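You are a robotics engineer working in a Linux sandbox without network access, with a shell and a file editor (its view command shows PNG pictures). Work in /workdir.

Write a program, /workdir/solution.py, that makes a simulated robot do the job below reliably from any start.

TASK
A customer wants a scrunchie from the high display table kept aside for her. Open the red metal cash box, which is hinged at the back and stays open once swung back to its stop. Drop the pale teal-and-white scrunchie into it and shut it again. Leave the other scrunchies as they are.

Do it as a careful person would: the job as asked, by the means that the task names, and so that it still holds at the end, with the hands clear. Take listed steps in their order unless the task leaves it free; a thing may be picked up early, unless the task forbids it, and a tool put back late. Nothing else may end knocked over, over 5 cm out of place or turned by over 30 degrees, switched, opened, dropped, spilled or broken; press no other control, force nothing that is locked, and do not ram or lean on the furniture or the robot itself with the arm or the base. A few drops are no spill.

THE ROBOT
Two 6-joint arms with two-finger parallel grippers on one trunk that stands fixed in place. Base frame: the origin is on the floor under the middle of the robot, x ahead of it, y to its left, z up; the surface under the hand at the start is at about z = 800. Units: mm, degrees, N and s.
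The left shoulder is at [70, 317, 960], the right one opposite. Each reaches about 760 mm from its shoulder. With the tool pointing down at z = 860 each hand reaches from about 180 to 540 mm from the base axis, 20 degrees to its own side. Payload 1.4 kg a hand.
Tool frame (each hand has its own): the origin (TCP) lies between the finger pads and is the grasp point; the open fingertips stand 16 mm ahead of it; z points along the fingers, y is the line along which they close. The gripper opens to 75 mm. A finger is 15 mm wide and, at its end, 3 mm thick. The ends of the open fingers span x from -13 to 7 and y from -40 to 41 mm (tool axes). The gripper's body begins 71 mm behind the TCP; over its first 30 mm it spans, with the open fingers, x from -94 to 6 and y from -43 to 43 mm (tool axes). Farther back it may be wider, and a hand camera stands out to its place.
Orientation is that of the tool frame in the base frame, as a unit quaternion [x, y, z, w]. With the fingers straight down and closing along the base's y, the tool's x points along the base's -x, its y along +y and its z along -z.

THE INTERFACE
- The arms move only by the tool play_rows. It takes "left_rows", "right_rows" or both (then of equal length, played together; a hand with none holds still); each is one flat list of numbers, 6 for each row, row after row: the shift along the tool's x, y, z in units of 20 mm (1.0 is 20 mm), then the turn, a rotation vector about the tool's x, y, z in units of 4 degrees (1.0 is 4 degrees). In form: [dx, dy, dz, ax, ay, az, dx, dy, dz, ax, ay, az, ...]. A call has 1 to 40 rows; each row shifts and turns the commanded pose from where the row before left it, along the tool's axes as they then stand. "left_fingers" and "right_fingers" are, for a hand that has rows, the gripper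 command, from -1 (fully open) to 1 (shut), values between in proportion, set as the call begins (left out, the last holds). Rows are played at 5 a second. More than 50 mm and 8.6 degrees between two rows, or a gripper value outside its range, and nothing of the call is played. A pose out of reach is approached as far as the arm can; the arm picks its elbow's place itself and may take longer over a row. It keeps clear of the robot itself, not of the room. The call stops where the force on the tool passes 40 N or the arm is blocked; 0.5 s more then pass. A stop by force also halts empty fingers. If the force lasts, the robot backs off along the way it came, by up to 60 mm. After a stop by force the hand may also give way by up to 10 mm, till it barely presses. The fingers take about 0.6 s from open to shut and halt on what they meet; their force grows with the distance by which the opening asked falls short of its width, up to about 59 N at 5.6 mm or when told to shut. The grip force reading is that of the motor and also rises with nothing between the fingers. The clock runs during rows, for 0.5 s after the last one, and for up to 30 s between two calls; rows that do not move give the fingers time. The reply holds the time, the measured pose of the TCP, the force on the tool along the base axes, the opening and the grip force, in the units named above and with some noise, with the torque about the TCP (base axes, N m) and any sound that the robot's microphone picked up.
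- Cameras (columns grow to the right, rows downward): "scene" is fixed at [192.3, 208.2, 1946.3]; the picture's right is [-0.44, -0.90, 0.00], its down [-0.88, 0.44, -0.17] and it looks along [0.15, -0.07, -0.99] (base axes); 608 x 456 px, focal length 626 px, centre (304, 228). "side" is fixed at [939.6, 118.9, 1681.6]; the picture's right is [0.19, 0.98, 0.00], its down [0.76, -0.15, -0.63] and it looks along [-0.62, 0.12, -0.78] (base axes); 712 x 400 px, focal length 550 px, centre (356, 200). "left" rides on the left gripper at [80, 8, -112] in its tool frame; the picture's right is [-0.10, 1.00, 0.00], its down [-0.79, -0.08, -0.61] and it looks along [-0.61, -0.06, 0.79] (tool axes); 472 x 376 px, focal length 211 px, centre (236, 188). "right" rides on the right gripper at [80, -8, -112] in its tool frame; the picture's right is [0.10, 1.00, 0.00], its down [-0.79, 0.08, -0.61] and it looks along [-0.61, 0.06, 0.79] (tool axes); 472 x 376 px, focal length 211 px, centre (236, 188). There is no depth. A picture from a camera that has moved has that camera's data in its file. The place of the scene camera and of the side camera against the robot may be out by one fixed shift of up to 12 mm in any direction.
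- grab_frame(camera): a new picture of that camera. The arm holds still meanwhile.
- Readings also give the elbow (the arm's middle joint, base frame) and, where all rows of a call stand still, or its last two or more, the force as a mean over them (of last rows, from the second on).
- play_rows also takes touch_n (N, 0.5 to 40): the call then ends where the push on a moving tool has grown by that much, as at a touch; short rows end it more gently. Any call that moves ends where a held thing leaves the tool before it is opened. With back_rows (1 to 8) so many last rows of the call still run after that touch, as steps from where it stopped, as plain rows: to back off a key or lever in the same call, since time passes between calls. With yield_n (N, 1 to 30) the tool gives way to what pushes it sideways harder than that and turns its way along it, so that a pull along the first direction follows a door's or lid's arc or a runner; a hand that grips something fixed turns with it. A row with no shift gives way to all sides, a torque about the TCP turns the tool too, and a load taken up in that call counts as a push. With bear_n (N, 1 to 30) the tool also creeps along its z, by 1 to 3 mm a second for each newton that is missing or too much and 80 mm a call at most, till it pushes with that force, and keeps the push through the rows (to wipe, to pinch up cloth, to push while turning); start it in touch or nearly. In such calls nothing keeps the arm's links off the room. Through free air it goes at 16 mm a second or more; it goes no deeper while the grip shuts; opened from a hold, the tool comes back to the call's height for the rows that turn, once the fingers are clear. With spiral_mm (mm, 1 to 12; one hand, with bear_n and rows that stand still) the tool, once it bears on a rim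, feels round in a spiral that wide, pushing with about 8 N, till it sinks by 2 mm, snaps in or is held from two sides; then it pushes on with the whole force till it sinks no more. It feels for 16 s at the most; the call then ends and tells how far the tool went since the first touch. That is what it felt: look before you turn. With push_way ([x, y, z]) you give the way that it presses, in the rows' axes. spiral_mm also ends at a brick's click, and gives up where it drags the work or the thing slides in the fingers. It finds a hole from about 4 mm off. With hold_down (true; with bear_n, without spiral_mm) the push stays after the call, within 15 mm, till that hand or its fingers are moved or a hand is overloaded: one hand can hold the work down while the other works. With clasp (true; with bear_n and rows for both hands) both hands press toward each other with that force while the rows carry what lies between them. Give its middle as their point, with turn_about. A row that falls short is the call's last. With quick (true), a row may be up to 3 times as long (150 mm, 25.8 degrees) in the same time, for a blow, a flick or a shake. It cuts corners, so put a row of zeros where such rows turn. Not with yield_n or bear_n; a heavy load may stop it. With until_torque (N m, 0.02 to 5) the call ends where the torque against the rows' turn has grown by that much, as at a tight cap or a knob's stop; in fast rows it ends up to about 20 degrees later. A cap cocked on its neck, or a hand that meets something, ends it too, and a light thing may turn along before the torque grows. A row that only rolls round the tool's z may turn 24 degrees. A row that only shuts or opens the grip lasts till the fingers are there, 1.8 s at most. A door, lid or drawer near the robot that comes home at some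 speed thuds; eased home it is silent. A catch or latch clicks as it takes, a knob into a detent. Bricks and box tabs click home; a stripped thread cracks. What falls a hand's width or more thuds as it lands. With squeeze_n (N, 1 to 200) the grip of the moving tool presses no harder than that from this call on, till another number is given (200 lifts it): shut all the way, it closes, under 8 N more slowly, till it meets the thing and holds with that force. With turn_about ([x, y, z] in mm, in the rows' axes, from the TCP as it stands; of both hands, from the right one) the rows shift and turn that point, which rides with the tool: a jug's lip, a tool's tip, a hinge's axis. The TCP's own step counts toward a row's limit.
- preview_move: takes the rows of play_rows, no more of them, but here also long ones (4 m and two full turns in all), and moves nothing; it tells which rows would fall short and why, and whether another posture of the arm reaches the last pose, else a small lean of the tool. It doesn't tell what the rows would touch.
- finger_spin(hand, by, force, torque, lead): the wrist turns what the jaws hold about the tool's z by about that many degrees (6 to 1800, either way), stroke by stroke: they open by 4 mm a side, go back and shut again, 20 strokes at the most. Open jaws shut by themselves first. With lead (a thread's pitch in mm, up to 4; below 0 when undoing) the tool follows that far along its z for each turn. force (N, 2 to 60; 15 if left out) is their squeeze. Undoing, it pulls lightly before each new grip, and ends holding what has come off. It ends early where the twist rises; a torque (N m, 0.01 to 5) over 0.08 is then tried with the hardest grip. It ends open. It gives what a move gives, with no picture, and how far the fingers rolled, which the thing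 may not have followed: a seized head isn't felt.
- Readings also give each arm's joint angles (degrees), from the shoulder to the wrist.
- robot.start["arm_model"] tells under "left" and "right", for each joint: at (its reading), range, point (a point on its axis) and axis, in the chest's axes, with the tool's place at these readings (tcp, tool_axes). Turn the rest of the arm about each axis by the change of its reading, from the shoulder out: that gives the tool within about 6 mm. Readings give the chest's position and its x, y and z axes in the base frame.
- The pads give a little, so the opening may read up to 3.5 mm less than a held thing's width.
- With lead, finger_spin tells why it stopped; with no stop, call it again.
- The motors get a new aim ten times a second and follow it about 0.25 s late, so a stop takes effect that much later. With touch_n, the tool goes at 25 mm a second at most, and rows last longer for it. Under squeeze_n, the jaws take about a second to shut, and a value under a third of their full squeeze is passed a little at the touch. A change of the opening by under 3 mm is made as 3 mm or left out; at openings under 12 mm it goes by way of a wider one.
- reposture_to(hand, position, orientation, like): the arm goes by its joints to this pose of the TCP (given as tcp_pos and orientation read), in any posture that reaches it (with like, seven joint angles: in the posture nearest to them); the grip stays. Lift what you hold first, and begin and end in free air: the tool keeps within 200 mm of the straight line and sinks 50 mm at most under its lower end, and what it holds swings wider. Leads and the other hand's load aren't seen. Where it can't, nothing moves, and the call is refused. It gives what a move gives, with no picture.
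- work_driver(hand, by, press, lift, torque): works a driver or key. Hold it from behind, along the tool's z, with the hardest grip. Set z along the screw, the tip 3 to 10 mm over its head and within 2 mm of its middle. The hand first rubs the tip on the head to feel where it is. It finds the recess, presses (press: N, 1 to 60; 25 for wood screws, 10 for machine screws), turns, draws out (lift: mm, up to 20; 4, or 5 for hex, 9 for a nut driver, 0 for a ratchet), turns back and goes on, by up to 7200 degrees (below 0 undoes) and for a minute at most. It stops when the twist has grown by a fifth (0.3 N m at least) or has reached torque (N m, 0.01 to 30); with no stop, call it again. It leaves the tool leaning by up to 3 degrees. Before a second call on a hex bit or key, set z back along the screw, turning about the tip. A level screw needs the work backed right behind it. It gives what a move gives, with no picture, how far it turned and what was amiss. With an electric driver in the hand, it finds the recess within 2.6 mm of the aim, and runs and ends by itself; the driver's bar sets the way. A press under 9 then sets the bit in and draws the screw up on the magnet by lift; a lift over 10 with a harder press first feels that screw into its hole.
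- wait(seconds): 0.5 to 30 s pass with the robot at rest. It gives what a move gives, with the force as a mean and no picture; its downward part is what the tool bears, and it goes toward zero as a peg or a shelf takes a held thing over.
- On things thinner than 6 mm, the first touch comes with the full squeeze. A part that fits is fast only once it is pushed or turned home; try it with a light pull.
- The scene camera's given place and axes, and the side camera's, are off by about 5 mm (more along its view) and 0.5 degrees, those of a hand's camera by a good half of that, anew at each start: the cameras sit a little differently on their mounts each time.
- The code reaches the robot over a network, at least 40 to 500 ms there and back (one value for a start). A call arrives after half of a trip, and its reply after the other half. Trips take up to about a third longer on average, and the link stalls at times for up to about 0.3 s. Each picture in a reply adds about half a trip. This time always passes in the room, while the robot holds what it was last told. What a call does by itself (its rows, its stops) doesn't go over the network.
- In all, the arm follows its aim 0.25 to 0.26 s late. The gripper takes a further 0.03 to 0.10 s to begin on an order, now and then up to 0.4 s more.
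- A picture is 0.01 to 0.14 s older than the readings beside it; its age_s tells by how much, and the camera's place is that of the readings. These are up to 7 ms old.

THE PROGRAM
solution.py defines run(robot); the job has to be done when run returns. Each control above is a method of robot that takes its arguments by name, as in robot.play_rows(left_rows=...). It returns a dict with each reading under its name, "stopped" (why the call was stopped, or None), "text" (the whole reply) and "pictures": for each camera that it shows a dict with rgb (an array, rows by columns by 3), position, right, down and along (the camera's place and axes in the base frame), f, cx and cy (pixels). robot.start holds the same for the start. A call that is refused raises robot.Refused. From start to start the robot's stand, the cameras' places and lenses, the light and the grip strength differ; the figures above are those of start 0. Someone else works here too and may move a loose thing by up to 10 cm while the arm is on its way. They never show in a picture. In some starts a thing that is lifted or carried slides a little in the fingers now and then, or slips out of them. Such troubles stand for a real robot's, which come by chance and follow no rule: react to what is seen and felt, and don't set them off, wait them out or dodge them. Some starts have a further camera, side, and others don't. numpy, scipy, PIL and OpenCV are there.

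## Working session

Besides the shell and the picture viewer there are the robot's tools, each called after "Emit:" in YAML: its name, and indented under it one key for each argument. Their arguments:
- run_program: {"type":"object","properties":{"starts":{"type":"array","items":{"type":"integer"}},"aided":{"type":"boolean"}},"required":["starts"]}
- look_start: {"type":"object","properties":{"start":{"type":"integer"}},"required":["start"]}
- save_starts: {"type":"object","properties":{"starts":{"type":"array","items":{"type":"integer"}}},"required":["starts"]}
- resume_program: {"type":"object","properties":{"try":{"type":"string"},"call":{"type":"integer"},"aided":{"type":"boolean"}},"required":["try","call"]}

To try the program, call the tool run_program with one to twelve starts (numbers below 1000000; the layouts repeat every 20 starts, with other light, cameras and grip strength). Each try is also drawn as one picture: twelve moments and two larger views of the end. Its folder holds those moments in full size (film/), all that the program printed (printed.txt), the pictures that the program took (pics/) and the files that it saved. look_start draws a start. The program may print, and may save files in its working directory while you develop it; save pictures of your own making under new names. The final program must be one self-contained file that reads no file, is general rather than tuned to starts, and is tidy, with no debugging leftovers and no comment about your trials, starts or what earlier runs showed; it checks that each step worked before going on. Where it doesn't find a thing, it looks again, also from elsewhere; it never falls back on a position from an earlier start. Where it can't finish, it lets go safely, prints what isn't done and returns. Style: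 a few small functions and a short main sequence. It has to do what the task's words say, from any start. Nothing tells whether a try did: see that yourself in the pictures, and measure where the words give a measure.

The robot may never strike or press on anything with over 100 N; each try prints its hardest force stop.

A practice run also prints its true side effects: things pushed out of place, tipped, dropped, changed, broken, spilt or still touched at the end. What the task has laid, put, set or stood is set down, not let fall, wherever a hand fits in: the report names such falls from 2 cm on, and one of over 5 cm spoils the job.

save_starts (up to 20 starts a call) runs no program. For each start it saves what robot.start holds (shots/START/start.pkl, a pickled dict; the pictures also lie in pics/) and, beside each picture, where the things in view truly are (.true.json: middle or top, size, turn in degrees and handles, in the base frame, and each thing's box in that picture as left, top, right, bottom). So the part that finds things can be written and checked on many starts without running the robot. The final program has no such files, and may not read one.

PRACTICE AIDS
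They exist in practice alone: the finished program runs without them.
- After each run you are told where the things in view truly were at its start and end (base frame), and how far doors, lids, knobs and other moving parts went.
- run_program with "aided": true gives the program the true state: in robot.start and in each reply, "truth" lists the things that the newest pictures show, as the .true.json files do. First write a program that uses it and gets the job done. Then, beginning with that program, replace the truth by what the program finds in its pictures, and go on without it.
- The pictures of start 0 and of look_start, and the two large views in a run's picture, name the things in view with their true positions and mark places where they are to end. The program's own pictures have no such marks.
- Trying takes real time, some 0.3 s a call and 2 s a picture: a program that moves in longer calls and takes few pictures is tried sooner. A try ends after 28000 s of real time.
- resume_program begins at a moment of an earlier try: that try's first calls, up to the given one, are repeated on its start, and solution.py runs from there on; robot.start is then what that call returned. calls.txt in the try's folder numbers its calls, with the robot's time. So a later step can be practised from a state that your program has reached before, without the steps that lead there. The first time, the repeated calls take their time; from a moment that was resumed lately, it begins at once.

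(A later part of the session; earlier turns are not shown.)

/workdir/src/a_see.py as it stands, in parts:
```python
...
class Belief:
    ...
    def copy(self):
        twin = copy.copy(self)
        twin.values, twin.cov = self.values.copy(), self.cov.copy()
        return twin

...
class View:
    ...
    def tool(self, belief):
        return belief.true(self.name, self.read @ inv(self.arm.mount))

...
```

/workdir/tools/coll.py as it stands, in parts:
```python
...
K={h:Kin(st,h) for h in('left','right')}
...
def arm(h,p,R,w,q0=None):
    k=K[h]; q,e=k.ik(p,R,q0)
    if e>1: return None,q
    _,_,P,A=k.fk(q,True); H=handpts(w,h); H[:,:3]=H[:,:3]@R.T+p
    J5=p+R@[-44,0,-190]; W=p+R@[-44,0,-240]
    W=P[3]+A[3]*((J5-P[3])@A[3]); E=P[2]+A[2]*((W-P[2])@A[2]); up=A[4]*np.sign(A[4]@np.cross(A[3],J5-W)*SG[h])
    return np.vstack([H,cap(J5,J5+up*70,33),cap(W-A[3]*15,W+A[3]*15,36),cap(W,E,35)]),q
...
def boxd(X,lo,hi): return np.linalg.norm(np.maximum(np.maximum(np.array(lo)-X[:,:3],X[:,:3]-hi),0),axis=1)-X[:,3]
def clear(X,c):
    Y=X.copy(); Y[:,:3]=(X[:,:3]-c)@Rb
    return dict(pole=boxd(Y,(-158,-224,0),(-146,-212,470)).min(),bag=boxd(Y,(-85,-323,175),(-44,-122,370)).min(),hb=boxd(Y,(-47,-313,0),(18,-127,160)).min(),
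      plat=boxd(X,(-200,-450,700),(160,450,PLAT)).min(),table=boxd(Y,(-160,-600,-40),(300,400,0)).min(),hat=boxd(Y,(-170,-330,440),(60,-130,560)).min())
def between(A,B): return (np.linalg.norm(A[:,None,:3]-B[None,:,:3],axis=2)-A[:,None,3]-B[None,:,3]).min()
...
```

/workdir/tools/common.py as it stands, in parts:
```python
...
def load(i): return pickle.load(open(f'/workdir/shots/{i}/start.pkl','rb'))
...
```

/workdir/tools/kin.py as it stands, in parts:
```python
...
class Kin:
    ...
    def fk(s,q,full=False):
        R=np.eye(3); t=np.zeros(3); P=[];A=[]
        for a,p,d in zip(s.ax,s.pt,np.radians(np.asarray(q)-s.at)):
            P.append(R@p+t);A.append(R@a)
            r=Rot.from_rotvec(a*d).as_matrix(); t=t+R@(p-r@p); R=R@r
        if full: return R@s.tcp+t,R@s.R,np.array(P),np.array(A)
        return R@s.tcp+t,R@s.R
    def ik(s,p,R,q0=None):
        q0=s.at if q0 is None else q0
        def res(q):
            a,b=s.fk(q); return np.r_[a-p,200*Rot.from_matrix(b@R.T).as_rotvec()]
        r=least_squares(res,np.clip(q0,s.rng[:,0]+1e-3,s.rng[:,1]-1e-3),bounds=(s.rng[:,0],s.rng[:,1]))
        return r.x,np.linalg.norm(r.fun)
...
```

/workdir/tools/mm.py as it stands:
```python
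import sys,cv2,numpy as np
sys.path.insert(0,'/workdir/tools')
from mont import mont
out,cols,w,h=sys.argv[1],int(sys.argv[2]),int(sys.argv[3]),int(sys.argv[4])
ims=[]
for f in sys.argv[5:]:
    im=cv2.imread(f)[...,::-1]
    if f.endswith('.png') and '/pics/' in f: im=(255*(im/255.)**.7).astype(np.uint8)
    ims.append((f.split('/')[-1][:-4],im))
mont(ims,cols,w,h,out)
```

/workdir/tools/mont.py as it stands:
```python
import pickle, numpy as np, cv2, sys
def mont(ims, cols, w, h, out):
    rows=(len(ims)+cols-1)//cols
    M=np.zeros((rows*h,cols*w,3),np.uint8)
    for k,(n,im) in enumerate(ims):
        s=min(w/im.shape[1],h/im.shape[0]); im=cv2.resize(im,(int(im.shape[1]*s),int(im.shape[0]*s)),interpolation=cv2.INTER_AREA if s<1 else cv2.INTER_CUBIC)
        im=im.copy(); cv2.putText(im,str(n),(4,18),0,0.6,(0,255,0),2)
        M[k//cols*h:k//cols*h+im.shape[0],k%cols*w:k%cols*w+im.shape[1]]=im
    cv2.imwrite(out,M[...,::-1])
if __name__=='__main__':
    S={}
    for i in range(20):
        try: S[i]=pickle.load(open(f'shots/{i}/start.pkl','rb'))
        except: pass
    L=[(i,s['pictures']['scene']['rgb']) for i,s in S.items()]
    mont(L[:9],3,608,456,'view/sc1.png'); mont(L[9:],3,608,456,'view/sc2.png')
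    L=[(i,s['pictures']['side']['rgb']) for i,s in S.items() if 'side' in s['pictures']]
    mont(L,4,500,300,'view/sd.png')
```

```bash
cd /workdir; python3 tools/mm.py view/a.png 2 640 480 runs/024_start1/film/07_40s.png runs/024_start1/film/08_45s.png runs/024_start5/film/06_40s.png runs/024_start5/film/07_45s.png; python3 -c "
from PIL import Image; print(Image.open('runs/024_start1/film/07_40s.png').size)
import pickle
L=pickle.load(open('runs/024_start5/log.pkl','rb'))
for k in (18,21,24,25,29,30): print(k, L[k]['text'],'\n')
"
```

```text
(640, 400)
18 time: 33.8
left_tcp_pos: [328.6, 191.9, 863.1]
left_orientation: [-0.077, 0.939, 0.026, 0.334]
left_ft_force: [-0.1, 4.1, 0.9]
left_mean force: [-0.82, 4.04, 0.31]
left_moment: [-0.68, 0.32, -0.33]
left_width: 69.5
left_finger_force: 54.7
left_joint angles: [31.0, -8.3, 0.0, 145.4, 11.1, 114.0, 33.4]
left_elbow: [43.9, 308.8, 1221.0]
right_tcp_pos: [353.2, 112.8, 815.0]
right_orientation: [-0.31, 0.83, 0.216, 0.409]
right_ft_force: [-8.1, -10.1, 6.0]
right_mean force: [-9.03, -11.05, 6.32]
right_moment: [0.88, -0.46, 0.2]
right_width: 0.0
right_finger_force: 42.4
right_joint angles: [55.6, 34.3, 0.0, 118.4, -27.7, 96.0, 11.5]
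right_elbow: [155.1, -161.1, 1178.2]
right joints allow a turn about the tool's z of: [100.0, -130.0]
chest position: [0.1, -0.0, 960.1]
chest axes: [[1.0, 0.0, 0.0001], [0.0, 1.0, 0.0001], [-0.0001, -0.0001, 1.0]] 

21 time: 37.3
left_tcp_pos: [323.9, 197.3, 864.5]
left_orientation: [-0.102, 0.937, 0.04, 0.332]
left_ft_force: [9.2, 5.8, -13.5]
left_moment: [-0.85, 0.14, 0.03]
left_width: 69.7
left_finger_force: 55.1
left_joint angles: [31.4, -9.0, 0.0, 145.2, 13.7, 116.3, 36.8]
left_elbow: [42.0, 311.1, 1221.0]
right_tcp_pos: [353.3, 122.9, 813.5]
right_orientation: [-0.321, 0.82, 0.241, 0.407]
right_ft_force: [-10.0, -7.0, 6.5]
right_moment: [0.67, -0.33, 0.2]
right_width: 0.0
right_finger_force: 42.8
right_joint angles: [55.2, 35.8, 0.0, 117.5, -29.8, 92.6, 11.0]
right_elbow: [160.0, -157.0, 1174.0]
left joints allow a turn about the tool's z of: [80.0, -80.0]
right joints allow a turn about the tool's z of: [110.0, -130.0]
chest position: [0.3, 0.1, 960.1]
chest axes: [[1.0, 0.0, -0.0001], [0.0, 1.0, 0.0], [0.0001, 0.0, 1.0]] 

24 time: 40.8
left_tcp_pos: [318.2, 203.1, 874.2]
left_orientation: [-0.122, 0.93, 0.077, 0.339]
left_ft_force: [13.2, 10.0, -19.5]
left_moment: [-0.69, 0.48, 0.52]
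left_width: 69.7
left_finger_force: 54.7
left_joint angles: [33.8, -9.7, 0.0, 143.2, 19.7, 121.9, 41.0]
left_elbow: [40.1, 314.1, 1219.9]
right_tcp_pos: [352.8, 133.6, 817.6]
right_orientation: [-0.341, 0.801, 0.28, 0.403]
right_ft_force: [-17.2, -12.4, 11.8]
right_moment: [1.04, -0.7, 0.18]
right_width: 0.0
right_finger_force: 42.4
right_joint angles: [54.1, 36.7, 0.0, 116.9, -32.3, 86.8, 9.8]
right_elbow: [164.0, -156.0, 1172.0]
left joints allow a turn about the tool's z of: [10.0, -80.0]
right joints allow a turn about the tool's z of: [110.0, -50.0]
chest position: [0.3, 0.1, 960.1]
chest axes: [[1.0, 0.0, -0.0001], [0.0, 1.0, 0.0], [0.0001, 0.0, 1.0]] 

25 time: 42.3
left_tcp_pos: [316.0, 200.6, 878.9]
left_orientation: [-0.152, 0.922, 0.079, 0.346]
left_ft_force: [-4.7, 2.7, -4.2]
left_moment: [-0.52, -0.3, 0.34]
left_width: 69.7
left_finger_force: 55.2
left_joint angles: [35.3, -10.1, 0.0, 142.4, 22.2, 124.1, 46.1]
left_elbow: [38.1, 315.0, 1219.9]
right_tcp_pos: [351.7, 133.5, 814.8]
right_orientation: [-0.345, 0.801, 0.299, 0.388]
right_ft_force: [0.0, 0.5, -0.2]
right_moment: [0.15, 0.0, 0.04]
right_width: 0.0
right_finger_force: 0.1
right_joint angles: [53.1, 37.2, 0.0, 116.6, -32.3, 83.3, 10.2]
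right_elbow: [167.9, -155.9, 1170.0]
left joints allow a turn about the tool's z of: [50.0, -70.0]
right joints allow a turn about the tool's z of: [110.0, -130.0]
chest position: [0.2, 0.2, 960.1]
chest axes: [[1.0, 0.0, 0.0], [0.0, 1.0, -0.0001], [0.0, 0.0001, 1.0]]
stops so far: 1, the hardest at 40 N
stopped in row 3 (right hand): the force on the tool passed its limit at 40 N (the readings are from after the stop); the commanded pose is now the measured one 

29 time: 47.9
left_tcp_pos: [309.5, 199.8, 886.8]
left_orientation: [-0.171, 0.914, 0.108, 0.351]
left_ft_force: [8.1, 8.8, -14.4]
left_moment: [-0.23, 0.1, 0.66]
left_width: 69.7
left_finger_force: 54.9
left_joint angles: [38.5, -9.2, 0.0, 139.6, 28.9, 128.7, 52.3]
left_elbow: [43.0, 314.1, 1221.1]
right_tcp_pos: [352.2, 137.7, 815.3]
right_orientation: [-0.374, 0.783, 0.331, 0.371]
right_ft_force: [-13.9, -8.5, 9.3]
right_moment: [0.29, -0.57, -0.27]
right_width: 0.0
right_finger_force: 0.0
right_joint angles: [51.3, 38.4, 0.0, 115.1, -32.1, 76.2, 8.0]
right_elbow: [174.7, -155.9, 1166.9]
left joints allow a turn about the tool's z of: [180.0, -70.0]
right joints allow a turn about the tool's z of: [110.0, -120.0]
chest position: [0.3, 0.1, 960.1]
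chest axes: [[1.0, 0.0, -0.0001], [0.0, 1.0, 0.0], [0.0001, 0.0, 1.0]]
stops so far: 1, the hardest at 40 N 

30 time: 49.2
left_tcp_pos: [306.3, 179.8, 903.5]
left_orientation: [-0.14, 0.92, 0.092, 0.355]
left_ft_force: [-0.5, 3.0, -0.2]
left_moment: [-0.05, -0.01, -0.02]
left_width: 0.0
left_finger_force: 42.4
left_joint angles: [42.1, -10.1, 0.0, 136.2, 32.8, 128.3, 52.1]
left_elbow: [39.7, 317.9, 1220.0]
right_tcp_pos: [353.3, 138.3, 815.1]
right_orientation: [-0.376, 0.782, 0.334, 0.368]
right_ft_force: [-1.5, -0.6, 1.3]
right_moment: [-0.03, 0.06, 0.01]
right_width: 0.0
right_finger_force: 0.0
right_joint angles: [51.1, 38.8, 0.0, 114.6, -31.8, 75.4, 7.8]
right_elbow: [175.9, -156.0, 1165.9]
left joints allow a turn about the tool's z of: [180.0, -60.0]
right joints allow a turn about the tool's z of: [110.0, -120.0]
the right forearm leant on something, up to 16 N
chest position: [0.2, 0.1, 960.1]
chest axes: [[1.0, 0.0, 0.0001], [0.0, 1.0, 0.0], [-0.0001, 0.0, 1.0]]
stops so far: 1, the hardest at 40 N
stopped in row 4 (left hand): the held thing left the tool; the commanded pose is now the measured one 
```

View /workdir/view/a.png

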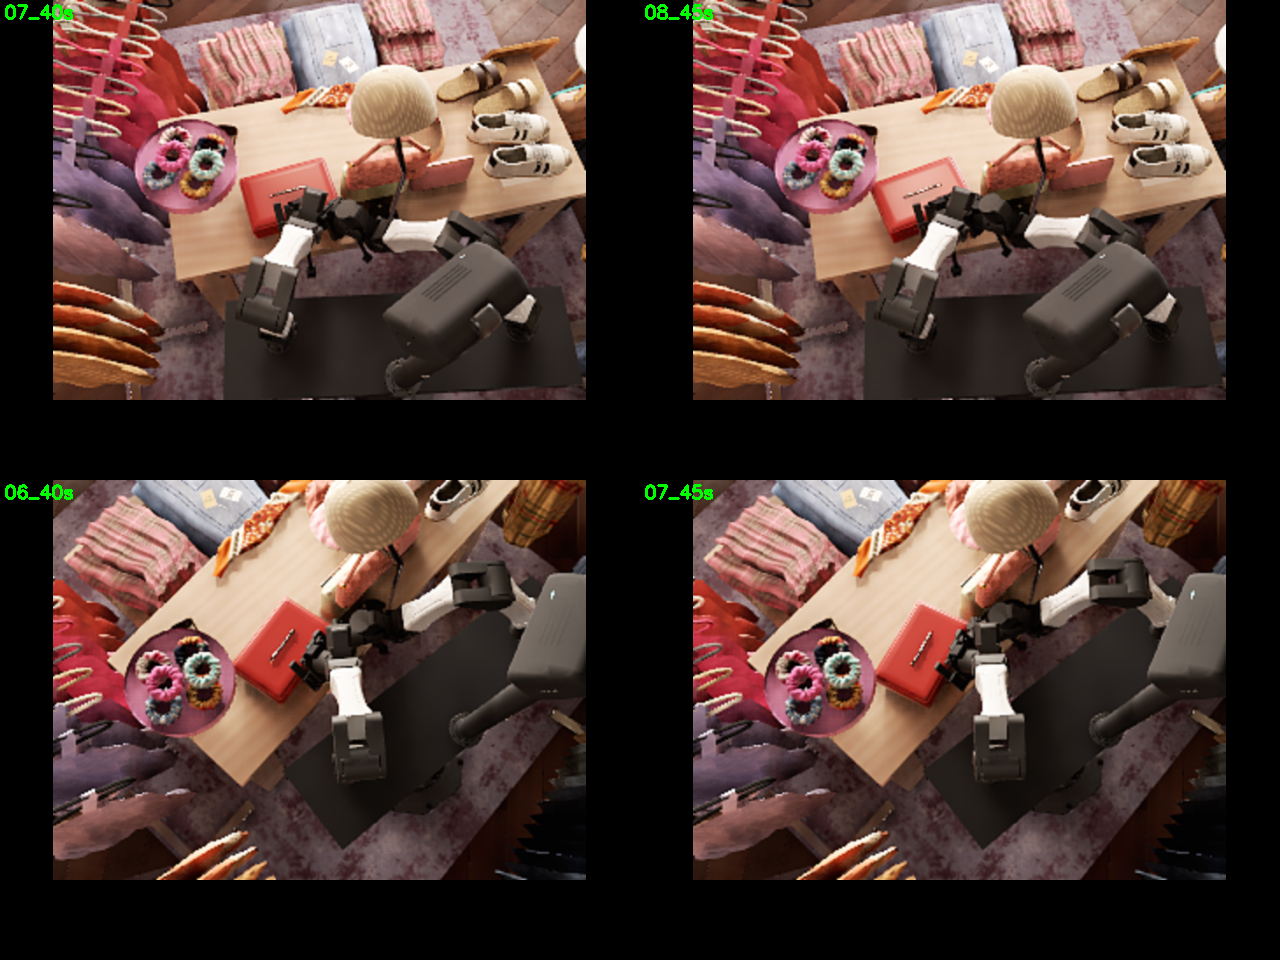

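```bash
cd /workdir; cat > tools/mom.py <<'E'
import pickle,sys,glob,numpy as np
from scipy.spatial.transform import Rotation as Rot
np.set_printoptions(precision=1,suppress=True,linewidth=220)
Rb=Rot.from_euler('z',11,degrees=True).as_matrix()
for d in sorted(glob.glob(f'/workdir/runs/{sys.argv[1]}*')):
    L=pickle.load(open(d+'/log.pkl','rb')); print(d); n=0
    for k,r in enumerate(L):
        if 'right_tcp_pos' in r and r['right_tcp_pos'][2]<835 and 'taken' not in r and r['right_width']<5:
            n+=1
            if n>1 and n%2: continue
            o=''
            for h in('left','right'):
                F=np.array(r[h+'_ft_force']);M=np.array(r[h+'_moment']);R=Rot.from_quat(r[h+'_orientation']).as_matrix()
                z=R[:,2]@Rb; o+=f" {h[0]} F{F@Rb} M{10*M@Rb} hd {np.degrees(np.arctan2(z[1],z[0])):.0f} p {-np.degrees(np.arcsin(z[2])):.0f}"
            print(k,o,(np.array(r['right_tcp_pos'])-r['left_tcp_pos'])@Rb)
E
python3 tools/mom.py 021; python3 tools/mom.py 023; python3 tools/mom.py 024
```

```text
/workdir/runs/021_start2
21  l F[-7.2  1.   2. ] M[ 2.4 -2.9  2.8] hd -6 p 56 r F[-3.  -1.7  2. ] M[ 0.2 -0.1 -0.5] hd 28 p 29 [  7.6 -85.5 -43.7]
22  l F[-1.6 -1.2 -2.2] M[ 0.9 -1.4  1.5] hd -6 p 56 r F[-4.3 -1.9  3.3] M[-0.6  0.3 -0.8] hd 29 p 29 [  8.6 -83.1 -46. ]
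24  l F[  7.   -2.6 -12.2] M[-3.4  1.4 -1.7] hd -6 p 56 r F[-8.9 -4.5  6.6] M[ 1.9 -1.9  1.2] hd 32 p 29 [ 10.2 -74.3 -49.9]
26  l F[  9.3   1.8 -15.9] M[-4.4  2.6  0.4] hd -1 p 55 r F[-12.3  -4.4   8.2] M[ 2.4 -2.   1.3] hd 35 p 27 [ 13.8 -72.1 -53.7]
28  l F[ 5.4  5.5 -6.7] M[-5.1  1.3  2. ] hd 2 p 53 r F[-14.2  -3.8  10.3] M[ 1.4 -0.1 -0.1] hd 37 p 27 [ 16.1 -73.7 -79.6]
/workdir/runs/023_start3
24  l F[-5.3  3.2  0.4] M[-2.  -2.   0.7] hd -2 p 51 r F[-3.4 -1.5  0.9] M[-0.1  0.  -0.4] hd 35 p 32 [  7.9 -84.  -46. ]
25  l F[ 0.9  0.3 -5. ] M[-1.5  0.8 -0.5] hd -2 p 51 r F[-5.5 -2.   2.2] M[ 0.2 -0.2 -0.1] hd 36 p 32 [  9.5 -80.5 -48.2]
27  l F[ 4.7  0.9 -5.9] M[-1.4  2.5 -0.8] hd -2 p 50 r F[-8.5 -2.1  5.2] M[-0.3 -0.  -0.9] hd 39 p 31 [ 11.7 -70.8 -60. ]
/workdir/runs/024_start1
18  l F[-5.6  0.1  2.4] M[-0.4 -1.9  1.7] hd 1 p 55 r F[-5.7 -4.8  2.9] M[ 0.9 -1.4 -0.3] hd 30 p 38 [  5.5 -90.8 -36.3]
19  l F[ 2.2 -0.4 -4.8] M[-1.9  4.7 -0.8] hd 1 p 55 r F[-8.7 -6.6  4. ] M[ 3.6 -4.9  0.2] hd 31 p 38 [  6.1 -89.7 -36.6]
21  l F[  9.1  -1.6 -12. ] M[-4.6  3.5 -0.9] hd 2 p 55 r F[-11.2  -6.7   5.6] M[ 4.6 -3.8  1.5] hd 33 p 37 [  9.  -86.4 -38.2]
23  l F[ 11.6   3.7 -17.5] M[-4.4  5.   1.9] hd 7 p 55 r F[-15.6  -7.3   9. ] M[ 5.4 -4.8  0.8] hd 37 p 36 [ 13.2 -83.6 -41.3]
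25  l F[ 13.8   8.2 -20.8] M[-2.3  6.7  4.9] hd 13 p 53 r F[-17.9  -7.9  11.2] M[ 7.7 -7.4  1.5] hd 40 p 35 [ 17.7 -82.4 -45.5]
27  l F[ 18.    9.8 -22.3] M[-0.6  8.3  9.4] hd 18 p 51 r F[-22.3 -10.1  13.5] M[  9.1 -10.8   1.8] hd 44 p 33 [ 22.  -80.8 -49.3]
/workdir/runs/024_start4
17  l F[-5.2  0.3  3.1] M[ 1.  -1.6  1.2] hd -1 p 53 r F[-6.4 -4.7  2.4] M[ 0.8 -0.7 -1. ] hd 30 p 38 [  1.7 -97.  -25.7]
18  l F[-4.4  1.4  1.4] M[-0.5  2.6 -0.1] hd -1 p 53 r F[-8.2 -6.9  1.5] M[ 6.1 -5.3  1. ] hd 30 p 40 [ 10.7 -92.1 -45.1]
20  l F[ 6.9 -0.6 -9.9] M[-4.5  4.2 -2. ] hd -1 p 52 r F[-9.8 -7.1  5.4] M[ 5.1 -6.1  0.4] hd 32 p 40 [ 13.1 -90.3 -46. ]
22  l F[  7.9   0.5 -12. ] M[-0.5  1.6  4.1] hd 4 p 52 r F[-12.1  -4.5   6.5] M[ 0.1 -1.7  0.1] hd 36 p 39 [ 17.5 -87.3 -49.7]
24  l F[ 12.8   4.7 -18.8] M[-4.9  4.9  3.3] hd 8 p 52 r F[-15.6  -7.    9.6] M[ 7.7 -6.9  1.7] hd 39 p 38 [ 22.2 -84.9 -51.6]
26  l F[ 18.    8.1 -22.9] M[-4.1  7.1  6.4] hd 13 p 50 r F[-20.8 -10.1  12.6] M[ 10.6 -11.    2. ] hd 43 p 36 [ 26.8 -82.7 -55.4]
28  l F[ 21.4  12.5 -23.4] M[-2.6  7.9 10.2] hd 18 p 48 r F[-25.7 -11.5  15.2] M[ 12.6 -14.9   2.3] hd 46 p 34 [ 30.9 -79.6 -58.5]
/workdir/runs/024_start5
17  l F[-5.1 -0.7  2.7] M[ 2.  -0.4  1.7] hd -2 p 51 r F[-2.8 -0.7  3.9] M[-0.4  0.7 -0.9] hd 35 p 35 [  4.8 -87.6 -35. ]
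18  l F[0.7 4.  0.9] M[-6.1  4.4 -3.3] hd -2 p 51 r F[-9.9 -8.4  6. ] M[ 7.8 -6.2  2. ] hd 37 p 35 [  9.1 -82.3 -48.1]
20  l F[  9.9   2.4 -10.7] M[-9.8  4.2 -2.3] hd 0 p 51 r F[-11.3  -8.7   7.5] M[ 9.  -6.6  2.9] hd 39 p 34 [ 11.9 -80.  -50. ]
22  l F[ 12.7   2.8 -16.9] M[-5.8  3.8  2.4] hd 4 p 51 r F[-15.   -7.8   9.3] M[ 5.4 -5.1  1.4] hd 43 p 33 [ 16.7 -77.8 -52.6]
24  l F[ 14.9   7.3 -19.5] M[-5.9  6.   5.2] hd 9 p 49 r F[-19.3  -8.9  11.8] M[ 8.9 -8.9  1.8] hd 47 p 31 [ 20.7 -74.8 -56.6]
26  l F[ 3.7  6.8 -8.5] M[-5.1  0.8  1. ] hd 11 p 49 r F[-4.  -2.9  2.9] M[ 0.6 -1.2 -0.9] hd 50 p 31 [ 23.6 -72.3 -64.7]
28  l F[  7.5   5.2 -13.1] M[-3.   1.7  4.3] hd 15 p 48 r F[-14.5  -6.    7. ] M[ 1.1 -6.1 -3.3] hd 54 p 31 [ 27.1 -71.4 -68.1]
30  l F[ 0.1  3.  -0.2] M[-0.5 -0.  -0.2] hd 12 p 47 r F[-1.6 -0.3  1.3] M[-0.2  0.6  0.1] hd 57 p 30 [ 38.2 -49.7 -88.4]
/workdir/runs/024_start6
18  l F[-1.4  1.1  1.4] M[0.2 0.8 0.6] hd -0 p 49 r F[-7.7 -3.1  4.6] M[ 0.7 -2.9 -1.4] hd 38 p 37 [  7.6 -97.8 -35.2]
19  l F[ 3.5 -0.4 -5.7] M[ 1.   1.6 -0.5] hd -0 p 49 r F[-9.  -3.1  3.7] M[ 0.4 -3.1 -1.3] hd 39 p 37 [  8.1 -95.5 -38.9]
21  l F[  9.1   0.1 -13.9] M[-0.9  2.2  1.6] hd 2 p 49 r F[-11.4  -2.7   7.2] M[ 0.6 -4.5 -1.5] hd 42 p 36 [ 12.8 -93.1 -43.5]
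23  l F[ 11.3   1.9 -12.8] M[-3.   3.2  6. ] hd 4 p 48 r F[-15.2  -3.4   8.1] M[-0.2 -6.8 -2.4] hd 44 p 35 [ 19.6 -91.4 -55.6]
25  l F[ 3.5 -0.6 -8.7] M[-2.4 -0.2  1.2] hd 6 p 46 r F[-1.7 -0.5  1.2] M[ 0.1 -2.6 -1.1] hd 45 p 35 [ 19.3 -91.1 -78.2]
```

```bash
cd /workdir/tools; cat > p4.py <<'E'
from coll import *
import pickle,glob
from multiprocessing import Pool
print(K['right'].rng)
def job(key):
    l,hd,ph,roll=key; out=[]
    for c,LA in zip(CS,LAS):
        R=tool(11+hd,ph,roll); A,q=arm('right',c+Rb@[-79,l,10]-R@[3,0,16],R,0,np.array([55,34,118,-27,96,11+roll*.5]))
        if A is None: return key,None,None
        d=clear(A,c); d['left']=between(A,LA)
        Y=A.copy(); Y[:,:3]=(A[:,:3]-c)@Rb; d['lid']=boxd(Y,(-83,-125,45),(83,125,82)).min()+5
        d['lim']=2*np.minimum(q-K['right'].rng[:,0],K['right'].rng[:,1]-q).min()
        out.append(d)
    return key,{n:round(min(d[n] for d in out)) for n in out[0]},q
CS=[np.array(c,float) for c in((386,172,800),(422,208,800),(457,243,800))]
R=tool(11,50,0); LAS=[arm('left',c+Rb@[-88,0,52]-R@[-2,0,16],R,69)[0] for c in CS]
print(job((-88,31,30,0)),job((-82,28,28,0)))
keys=[(l,hd,ph,roll) for l in(0,-25,-50,-75,-100) for hd in(15,25,35,45) for ph in(18,24,30,36) for roll in(-90,-70,-50,-25,0,25,50,70,90)]
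with Pool(8) as P: res=[r for r in P.map(job,keys) if r[1]]
pickle.dump(res,open('/tmp/p4.pkl','wb'))
for l in(0,-25,-50,-75,-100):
    for s,k,d,q in sorted(((min(v+(8 if n=='table' else 0) for n,v in d.items()),k,d,q) for k,d,q in res if k[0]==l),key=lambda t:-t[0])[:6]: print(s,k,d,q)
E
nproc; time python3 p4.py
```

```text
2
[[-148.  173.]
 [ -88.  118.]
 [   2.  175.]
 [ -88.   88.]
 [   2.  178.]
 [-118.  118.]]
((-88, 31, 30, 0), {'pole': 35, 'bag': 33, 'hb': 38, 'plat': 36, 'table': 14, 'hat': 125, 'left': 6, 'lid': 7, 'lim': 75}, array([ 56.,  39., 111., -30., 102.,   7.])) ((-82, 28, 28, 0), {'pole': 44, 'bag': 36, 'hb': 45, 'plat': 30, 'table': 14, 'hat': 128, 'left': 1, 'lid': 9, 'lim': 76}, array([ 58.,  41., 111., -32., 106.,   9.]))
-2 (0, 45, 18, 25) {'pole': 24, 'bag': 61, 'hb': 35, 'plat': 20, 'table': 10, 'hat': 107, 'left': -2, 'lid': 3, 'lim': 50} [ 57.  51. 103. -46.  91.  25.]
-3 (0, 35, 36, -90) {'pole': 72, 'bag': 69, 'hb': 55, 'plat': 4, 'table': 16, 'hat': 144, 'left': -3, 'lid': 21, 'lim': 83} [ 68.  53.  88. -13. 108. -77.]
-3 (0, 45, 18, 50) {'pole': 14, 'bag': 52, 'hb': 18, 'plat': 1, 'table': 9, 'hat': 101, 'left': -1, 'lid': -3, 'lim': 44} [ 55.  53. 104. -49.  89.  50.]
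-4 (0, 45, 24, -70) {'pole': 52, 'bag': 112, 'hb': 53, 'plat': -3, 'table': 12, 'hat': 133, 'left': -4, 'lid': 25, 'lim': 68} [ 65.  53. 100. -39.  98. -66.]
-5 (0, 45, 30, -90) {'pole': 70, 'bag': 75, 'hb': 38, 'plat': 0, 'table': 14, 'hat': 134, 'left': -5, 'lid': 12, 'lim': 66} [ 66.  52.  98. -30.  98. -85.]
-5 (0, 45, 36, 90) {'pole': -4, 'bag': 16, 'hb': 16, 'plat': 0, 'table': 16, 'hat': 100, 'left': -5, 'lid': -3, 'lim': 56} [ 54.  50.  96. -20.  88.  89.]
3 (-25, 45, 30, -90) {'pole': 50, 'bag': 75, 'hb': 38, 'plat': 3, 'table': 14, 'hat': 129, 'left': 3, 'lid': 22, 'lim': 64} [ 64.  49. 105. -34.  97. -86.]
1 (-25, 45, 18, 25) {'pole': 22, 'bag': 58, 'hb': 25, 'plat': 22, 'table': 10, 'hat': 101, 'left': 1, 'lid': 3, 'lim': 44} [ 55.  49. 109. -50.  89.  25.]
1 (-25, 45, 18, 50) {'pole': 7, 'bag': 51, 'hb': 17, 'plat': 6, 'table': 9, 'hat': 95, 'left': 20, 'lid': 1, 'lim': 38} [ 53.  51. 109. -52.  87.  49.]
-1 (-25, 45, 24, -70) {'pole': 31, 'bag': 103, 'hb': 53, 'plat': -1, 'table': 12, 'hat': 127, 'left': 2, 'lid': 25, 'lim': 61} [ 63.  50. 107. -42.  97. -67.]
-1 (-25, 45, 24, 50) {'pole': 6, 'bag': 39, 'hb': 13, 'plat': 6, 'table': 12, 'hat': 97, 'left': 11, 'lid': -1, 'lim': 64} [ 53.  48. 106. -40.  87.  49.]
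-1 (-25, 45, 36, -90) {'pole': 58, 'bag': 63, 'hb': 32, 'plat': 17, 'table': 16, 'hat': 130, 'left': -1, 'lid': 19, 'lim': 65} [ 64.  48. 101. -22.  96. -86.]
9 (-50, 35, 18, 25) {'pole': 37, 'bag': 56, 'hb': 42, 'plat': 15, 'table': 10, 'hat': 110, 'left': 14, 'lid': 9, 'lim': 39} [ 56.  47. 114. -52. 100.  28.]
5 (-50, 35, 24, 25) {'pole': 33, 'bag': 48, 'hb': 33, 'plat': 13, 'table': 12, 'hat': 114, 'left': 9, 'lid': 5, 'lim': 67} [ 56.  44. 111. -40.  99.  29.]
5 (-50, 45, 30, -90) {'pole': 35, 'bag': 75, 'hb': 38, 'plat': 5, 'table': 14, 'hat': 124, 'left': 13, 'lid': 22, 'lim': 62} [ 62.  47. 111. -37.  95. -87.]
3 (-50, 15, 36, 90) {'pole': 43, 'bag': 77, 'hb': 55, 'plat': 3, 'table': 16, 'hat': 130, 'left': 4, 'lid': 19, 'lim': 6} [ 60.  44. 107. -20. 117. 111.]
3 (-50, 35, 30, 25) {'pole': 22, 'bag': 44, 'hb': 25, 'plat': 13, 'table': 14, 'hat': 117, 'left': 4, 'lid': 3, 'lim': 84} [ 56.  43. 106. -28.  99.  30.]
3 (-50, 35, 36, 90) {'pole': 8, 'bag': 40, 'hb': 19, 'plat': 3, 'table': 16, 'hat': 105, 'left': 24, 'lid': 3, 'lim': 45} [ 53.  44. 109. -26.  95.  94.]
14 (-75, 45, 36, -90) {'pole': 27, 'bag': 63, 'hb': 32, 'plat': 24, 'table': 16, 'hat': 124, 'left': 14, 'lid': 19, 'lim': 60} [ 59.  42. 112. -28.  93. -88.]
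12 (-75, 35, 18, 0) {'pole': 36, 'bag': 49, 'hb': 55, 'plat': 19, 'table': 11, 'hat': 113, 'left': 12, 'lid': 13, 'lim': 37} [ 57.  44. 118. -54. 100.   3.]
9 (-75, 35, 18, 25) {'pole': 17, 'bag': 53, 'hb': 42, 'plat': 15, 'table': 10, 'hat': 104, 'left': 38, 'lid': 9, 'lim': 33} [ 54.  45. 119. -55.  98.  27.]
9 (-75, 35, 36, -90) {'pole': 14, 'bag': 69, 'hb': 55, 'plat': 14, 'table': 16, 'hat': 134, 'left': 9, 'lid': 21, 'lim': 76} [ 63.  44. 108. -25. 103. -80.]
8 (-75, 15, 36, 90) {'pole': 18, 'bag': 77, 'hb': 48, 'plat': 8, 'table': 16, 'hat': 128, 'left': 16, 'lid': 19, 'lim': 11} [ 57.  41. 113. -23. 115. 110.]
8 (-75, 45, 30, -90) {'pole': 19, 'bag': 75, 'hb': 38, 'plat': 8, 'table': 14, 'hat': 119, 'left': 25, 'lid': 22, 'lim': 59} [ 59.  44. 116. -41.  93. -88.]
13 (-100, 35, 18, 0) {'pole': 15, 'bag': 49, 'hb': 42, 'plat': 18, 'table': 11, 'hat': 107, 'left': 36, 'lid': 13, 'lim': 30} [ 54.  42. 123. -57.  98.   3.]
12 (-100, 25, 24, 0) {'pole': 37, 'bag': 44, 'hb': 42, 'plat': 28, 'table': 13, 'hat': 127, 'left': 19, 'lid': 12, 'lim': 65} [ 57.  40. 117. -42. 109.   9.]
11 (-100, 25, 18, 0) {'pole': 35, 'bag': 55, 'hb': 43, 'plat': 11, 'table': 11, 'hat': 121, 'left': 24, 'lid': 16, 'lim': 38} [ 58.  43. 121. -54. 111.   7.]
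11 (-100, 25, 18, 25) {'pole': 18, 'bag': 57, 'hb': 39, 'plat': 11, 'table': 10, 'hat': 112, 'left': 50, 'lid': 13, 'lim': 31} [ 55.  43. 123. -57. 108.  31.]
10 (-100, 35, 18, -25) {'pole': 10, 'bag': 57, 'hb': 44, 'plat': 10, 'table': 3, 'hat': 114, 'left': 23, 'lid': 19, 'lim': 30} [ 57.  43. 122. -57. 100. -22.]
10 (-100, 35, 24, 0) {'pole': 16, 'bag': 40, 'hb': 41, 'plat': 43, 'table': 13, 'hat': 115, 'left': 29, 'lid': 10, 'lim': 59} [ 54.  39. 119. -44.  97.   3.]
real	1m8.573s
user	2m4.308s
sys	0m8.624s
```

```bash
cd /workdir/tools; cat > stiff.py <<'E'
import pickle,sys,glob,numpy as np
from kin import *
np.set_printoptions(precision=1,suppress=True,linewidth=220)
Rb=Rot.from_euler('z',11,degrees=True).as_matrix()
def jac(k,q):
    p,R,P,A=k.fk(q,True); return np.r_[np.cross(A,p-P).T/1000,A.T]
for d,k0,k1 in (('024_start1',18,28),('024_start4',18,28),('024_start6',18,24),('021_start2',21,27),('024_start5',18,24)):
    L=pickle.load(open('/workdir/runs/'+d+'/log.pkl','rb'))
    for h in('left','right'):
        k=Kin(L[0],h); X=[];Y=[]
        q=lambda r:np.array(r[h+'_joint angles'])[k.idx]
        W=lambda r:np.r_[r[h+'_ft_force'],r[h+'_moment']]
        p0,R0=k.fk(q(L[k0])); aim=p0.copy()
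        for i in range(k0+1,k1+1):
            drift=(np.array(L[i-1]['left_tcp_pos'])-L[k0]['left_tcp_pos'])@Rb
            aim=aim+Rb@((-3.5,-.4*drift[1],5) if h=='left' else (3-.3*drift[0],-1-.3*drift[1],-3))
            qc,e=k.ik(aim,R0,q(L[i]))
            X.append(np.radians(qc-q(L[i]))); Y.append(-jac(k,q(L[i])).T@W(L[i])+jac(k,q(L[k0])).T@W(L[k0]))
        X=np.array(X);Y=np.array(Y)
        print(d,h,(X*Y).sum(0)/(X*X).sum(0),np.degrees(X[-1]),Y[-1])
print(L[0]['arm_model']['left'])
E
python3 stiff.py
```

```text
024_start1 left [66.3 76.1 73.5 10.  10.5 10.4] [ 5.9 -4.3 -2.9  5.3 -9.6 -1.4] [ 7.1 -7.  -4.   0.2 -1.7 -0.3]
024_start1 right [ 80.8  85.8 -25.8  19.3  12.9  17. ] [-3.9  4.   0.1  2.3 10.2 -0.7] [-5.5  6.1  0.2  0.7  2.1 -0.2]
024_start4 left [64.1 62.1 59.6 15.  10.9 18.3] [ 5.8 -4.7 -2.5  5.4 -9.1 -1.8] [ 7.1 -5.9 -2.8  1.  -1.8 -0.5]
024_start4 right [ 82.2 102.4 110.4  16.7  11.5  20.3] [-3.6  4.   0.5  1.3  9.9 -0.3] [-5.2  6.9  1.3  1.   2.  -0.1]
024_start6 left [60.8 67.1 74.1  9.  12.5 13.8] [ 2.7 -1.7 -1.1  3.4 -3.1 -3. ] [ 2.7 -1.6 -0.7  0.8 -0.6 -0.7]
024_start6 right [  69.3   64.  -293.2    1.9   11.3    5.9] [-1.6  0.9  0.1  0.7  3.4 -0.1] [-1.7  0.9 -1.  -0.2  0.6  0. ]
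021_start2 left [55.  54.3 30.9 19.9 16.3 -1.2] [ 3.  -3.6 -1.7  5.1 -2.4 -0.3] [ 3.1 -3.8 -1.1  1.6 -0.6 -0.2]
021_start2 right [ 92.4  80.7 110.4   8.5  11.   13.7] [-2.1  1.9 -0.2  1.9  5.6 -1. ] [-3.7  2.6 -0.8  0.2  1.2 -0.3]
024_start5 left [62.7 62.  83.6  9.8 10.4 17.6] [ 3.1 -3.7 -2.1  3.2 -4.9 -1.9] [ 3.6 -4.5 -3.4  0.1 -0.8 -0.5]
024_start5 right [ 82.5  69.2 123.8   9.4  13.6  17.4] [-2.4  1.6  0.   1.9  6.  -0.5] [-3.4  2.3 -0.1  0.4  1.4 -0.2]
{'at': [-58.92, 5.99, 0.0, 120.66, 53.62, 90.49, -58.91], 'range': [[-148.0, 173.0], [-88.0, 118.0], [0.0, 0.0], [2.0, 175.0], [-88.0, 88.0], [2.0, 178.0], [-118.0, 118.0]], 'point': [[60.0, 300.0, -40.9], [70.3, 317.1, 0.0], [70.3, 317.1, 0.0], [84.6, 340.7, 262.6], [204.5, 539.7, 164.5], [224.7, 573.3, 90.3], [204.0, 539.5, 55.2]], 'axis': [[0.0, 0.0, -1.0], [-0.8565, 0.5162, 0.0], [0.0, 0.0, 0.0], [-0.8565, 0.5162, 0.0], [-0.8565, 0.5162, 0.0], [0.5162, 0.8565, -0.0046], [0.0097, -0.0004, 1.0]], 'slides': [False, False, False, False, False, False, False], 'tcp': [158.7, 539.5, -75.4], 'tool_axes': [[-1.0, -0.0002, 0.0097], [-0.0002, 1.0, 0.0004], [-0.0097, 0.0004, -1.0]]}
```

```bash
cd /workdir/tools; cat > p5.py <<'E'
from coll import *
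from multiprocessing import Pool
CS=[np.array(c,float) for c in((386,172,800),(457,243,800))]
R=tool(11,50,0); LAS=[arm('left',c+Rb@[-88,0,52]-R@[-2,0,16],R,69)[0] for c in CS]
def ev(x,l,z,hd,ph,roll):
    out=[]
    for c,LA in zip(CS,LAS):
        R=tool(11+hd,ph,roll); p=c+Rb@[x,l,z]-R@[3,0,16]; A,q=arm('right',p,R,0,np.array([55,34,118,-27,96,11+roll*.5]))
        if A is None: return None
        far=(A[:,:3]-p)@R[:,2]<-45
        d=clear(A,c); d['table']=clear(A[far],c)['table']; d['left']=between(A,LA)
        Y=A.copy(); Y[:,:3]=(A[:,:3]-c)@Rb; d['lid']=boxd(Y,(-83,-125,45),(83,125,82)).min()+8; del d['hat']
        out.append(d)
    return {n:round(min(d[n] for d in out)) for n in out[0]}
def job(k): return k,ev(-80,k[0],4,*k[1:])
if __name__=='__main__':
    keys=[(l,hd,ph,roll) for l in(-55,-65,-75) for hd in(26,30,34,38) for ph in(17,20,23,26) for roll in(5,12,20,28)]
    with Pool(2) as P: res=[r for r in P.map(job,keys) if r[1]]
    for l in(-55,-65,-75):
        for s,k,d in sorted(((min(v-(5 if n=='left' else 0) for n,v in d.items()),k,d) for k,d in res if k[0]==l),key=lambda t:-t[0])[:6]: print(s,k,d)
E
time python3 p5.py; cat p3.py
```

```text
11 (-55, 38, 20, 28) {'pole': 22, 'bag': 56, 'hb': 34, 'plat': 17, 'table': 15, 'left': 25, 'lid': 11}
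10 (-55, 34, 20, 28) {'pole': 34, 'bag': 58, 'hb': 41, 'plat': 10, 'table': 15, 'left': 21, 'lid': 15}
10 (-55, 34, 23, 28) {'pole': 34, 'bag': 54, 'hb': 37, 'plat': 10, 'table': 18, 'left': 19, 'lid': 12}
10 (-55, 38, 20, 20) {'pole': 29, 'bag': 57, 'hb': 37, 'plat': 20, 'table': 17, 'left': 15, 'lid': 13}
9 (-55, 34, 26, 28) {'pole': 31, 'bag': 50, 'hb': 33, 'plat': 9, 'table': 22, 'left': 16, 'lid': 9}
8 (-55, 38, 23, 28) {'pole': 22, 'bag': 52, 'hb': 30, 'plat': 16, 'table': 18, 'left': 22, 'lid': 8}
16 (-65, 34, 20, 20) {'pole': 31, 'bag': 58, 'hb': 43, 'plat': 18, 'table': 17, 'left': 21, 'lid': 16}
14 (-65, 38, 20, 28) {'pole': 15, 'bag': 53, 'hb': 34, 'plat': 19, 'table': 15, 'left': 34, 'lid': 14}
13 (-65, 34, 23, 20) {'pole': 31, 'bag': 53, 'hb': 39, 'plat': 18, 'table': 21, 'left': 18, 'lid': 14}
13 (-65, 38, 20, 20) {'pole': 21, 'bag': 56, 'hb': 37, 'plat': 20, 'table': 17, 'left': 25, 'lid': 13}
12 (-65, 30, 20, 20) {'pole': 41, 'bag': 60, 'hb': 49, 'plat': 13, 'table': 17, 'left': 17, 'lid': 17}
12 (-65, 34, 20, 28) {'pole': 25, 'bag': 55, 'hb': 41, 'plat': 12, 'table': 15, 'left': 30, 'lid': 16}
16 (-75, 34, 20, 12) {'pole': 29, 'bag': 57, 'hb': 47, 'plat': 20, 'table': 20, 'left': 21, 'lid': 16}
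16 (-75, 34, 20, 20) {'pole': 23, 'bag': 57, 'hb': 43, 'plat': 18, 'table': 17, 'left': 31, 'lid': 16}
15 (-75, 30, 20, 20) {'pole': 33, 'bag': 59, 'hb': 49, 'plat': 15, 'table': 17, 'left': 27, 'lid': 17}
14 (-75, 30, 23, 20) {'pole': 33, 'bag': 54, 'hb': 45, 'plat': 14, 'table': 21, 'left': 24, 'lid': 15}
14 (-75, 34, 20, 28) {'pole': 17, 'bag': 53, 'hb': 41, 'plat': 14, 'table': 15, 'left': 39, 'lid': 16}
14 (-75, 34, 23, 20) {'pole': 23, 'bag': 52, 'hb': 39, 'plat': 20, 'table': 21, 'left': 28, 'lid': 14}
from p2 import *
W0=[((220,-280,1000),20,75),((160,-140,1000),40,52)]
for W in ([(-215,-165,165,30,50),(-150,-125,115,26,45),(-112,-106,65,30,34),(-94,-94,24,32,30),(-78,-80,5,32,30)],
          [(-205,-160,140,32,45),(-135,-120,85,30,38),(-94,-96,24,32,30)],
          [(-200,-165,130,35,42),(-130,-120,75,32,36),(-94,-96,24,32,30)]):
    print(W)
    for c in((386,172,800),(457,243,800)):
        chk(c,W0[1:]+W)
real	0m12.168s
user	0m21.048s
sys	0m1.529s
```

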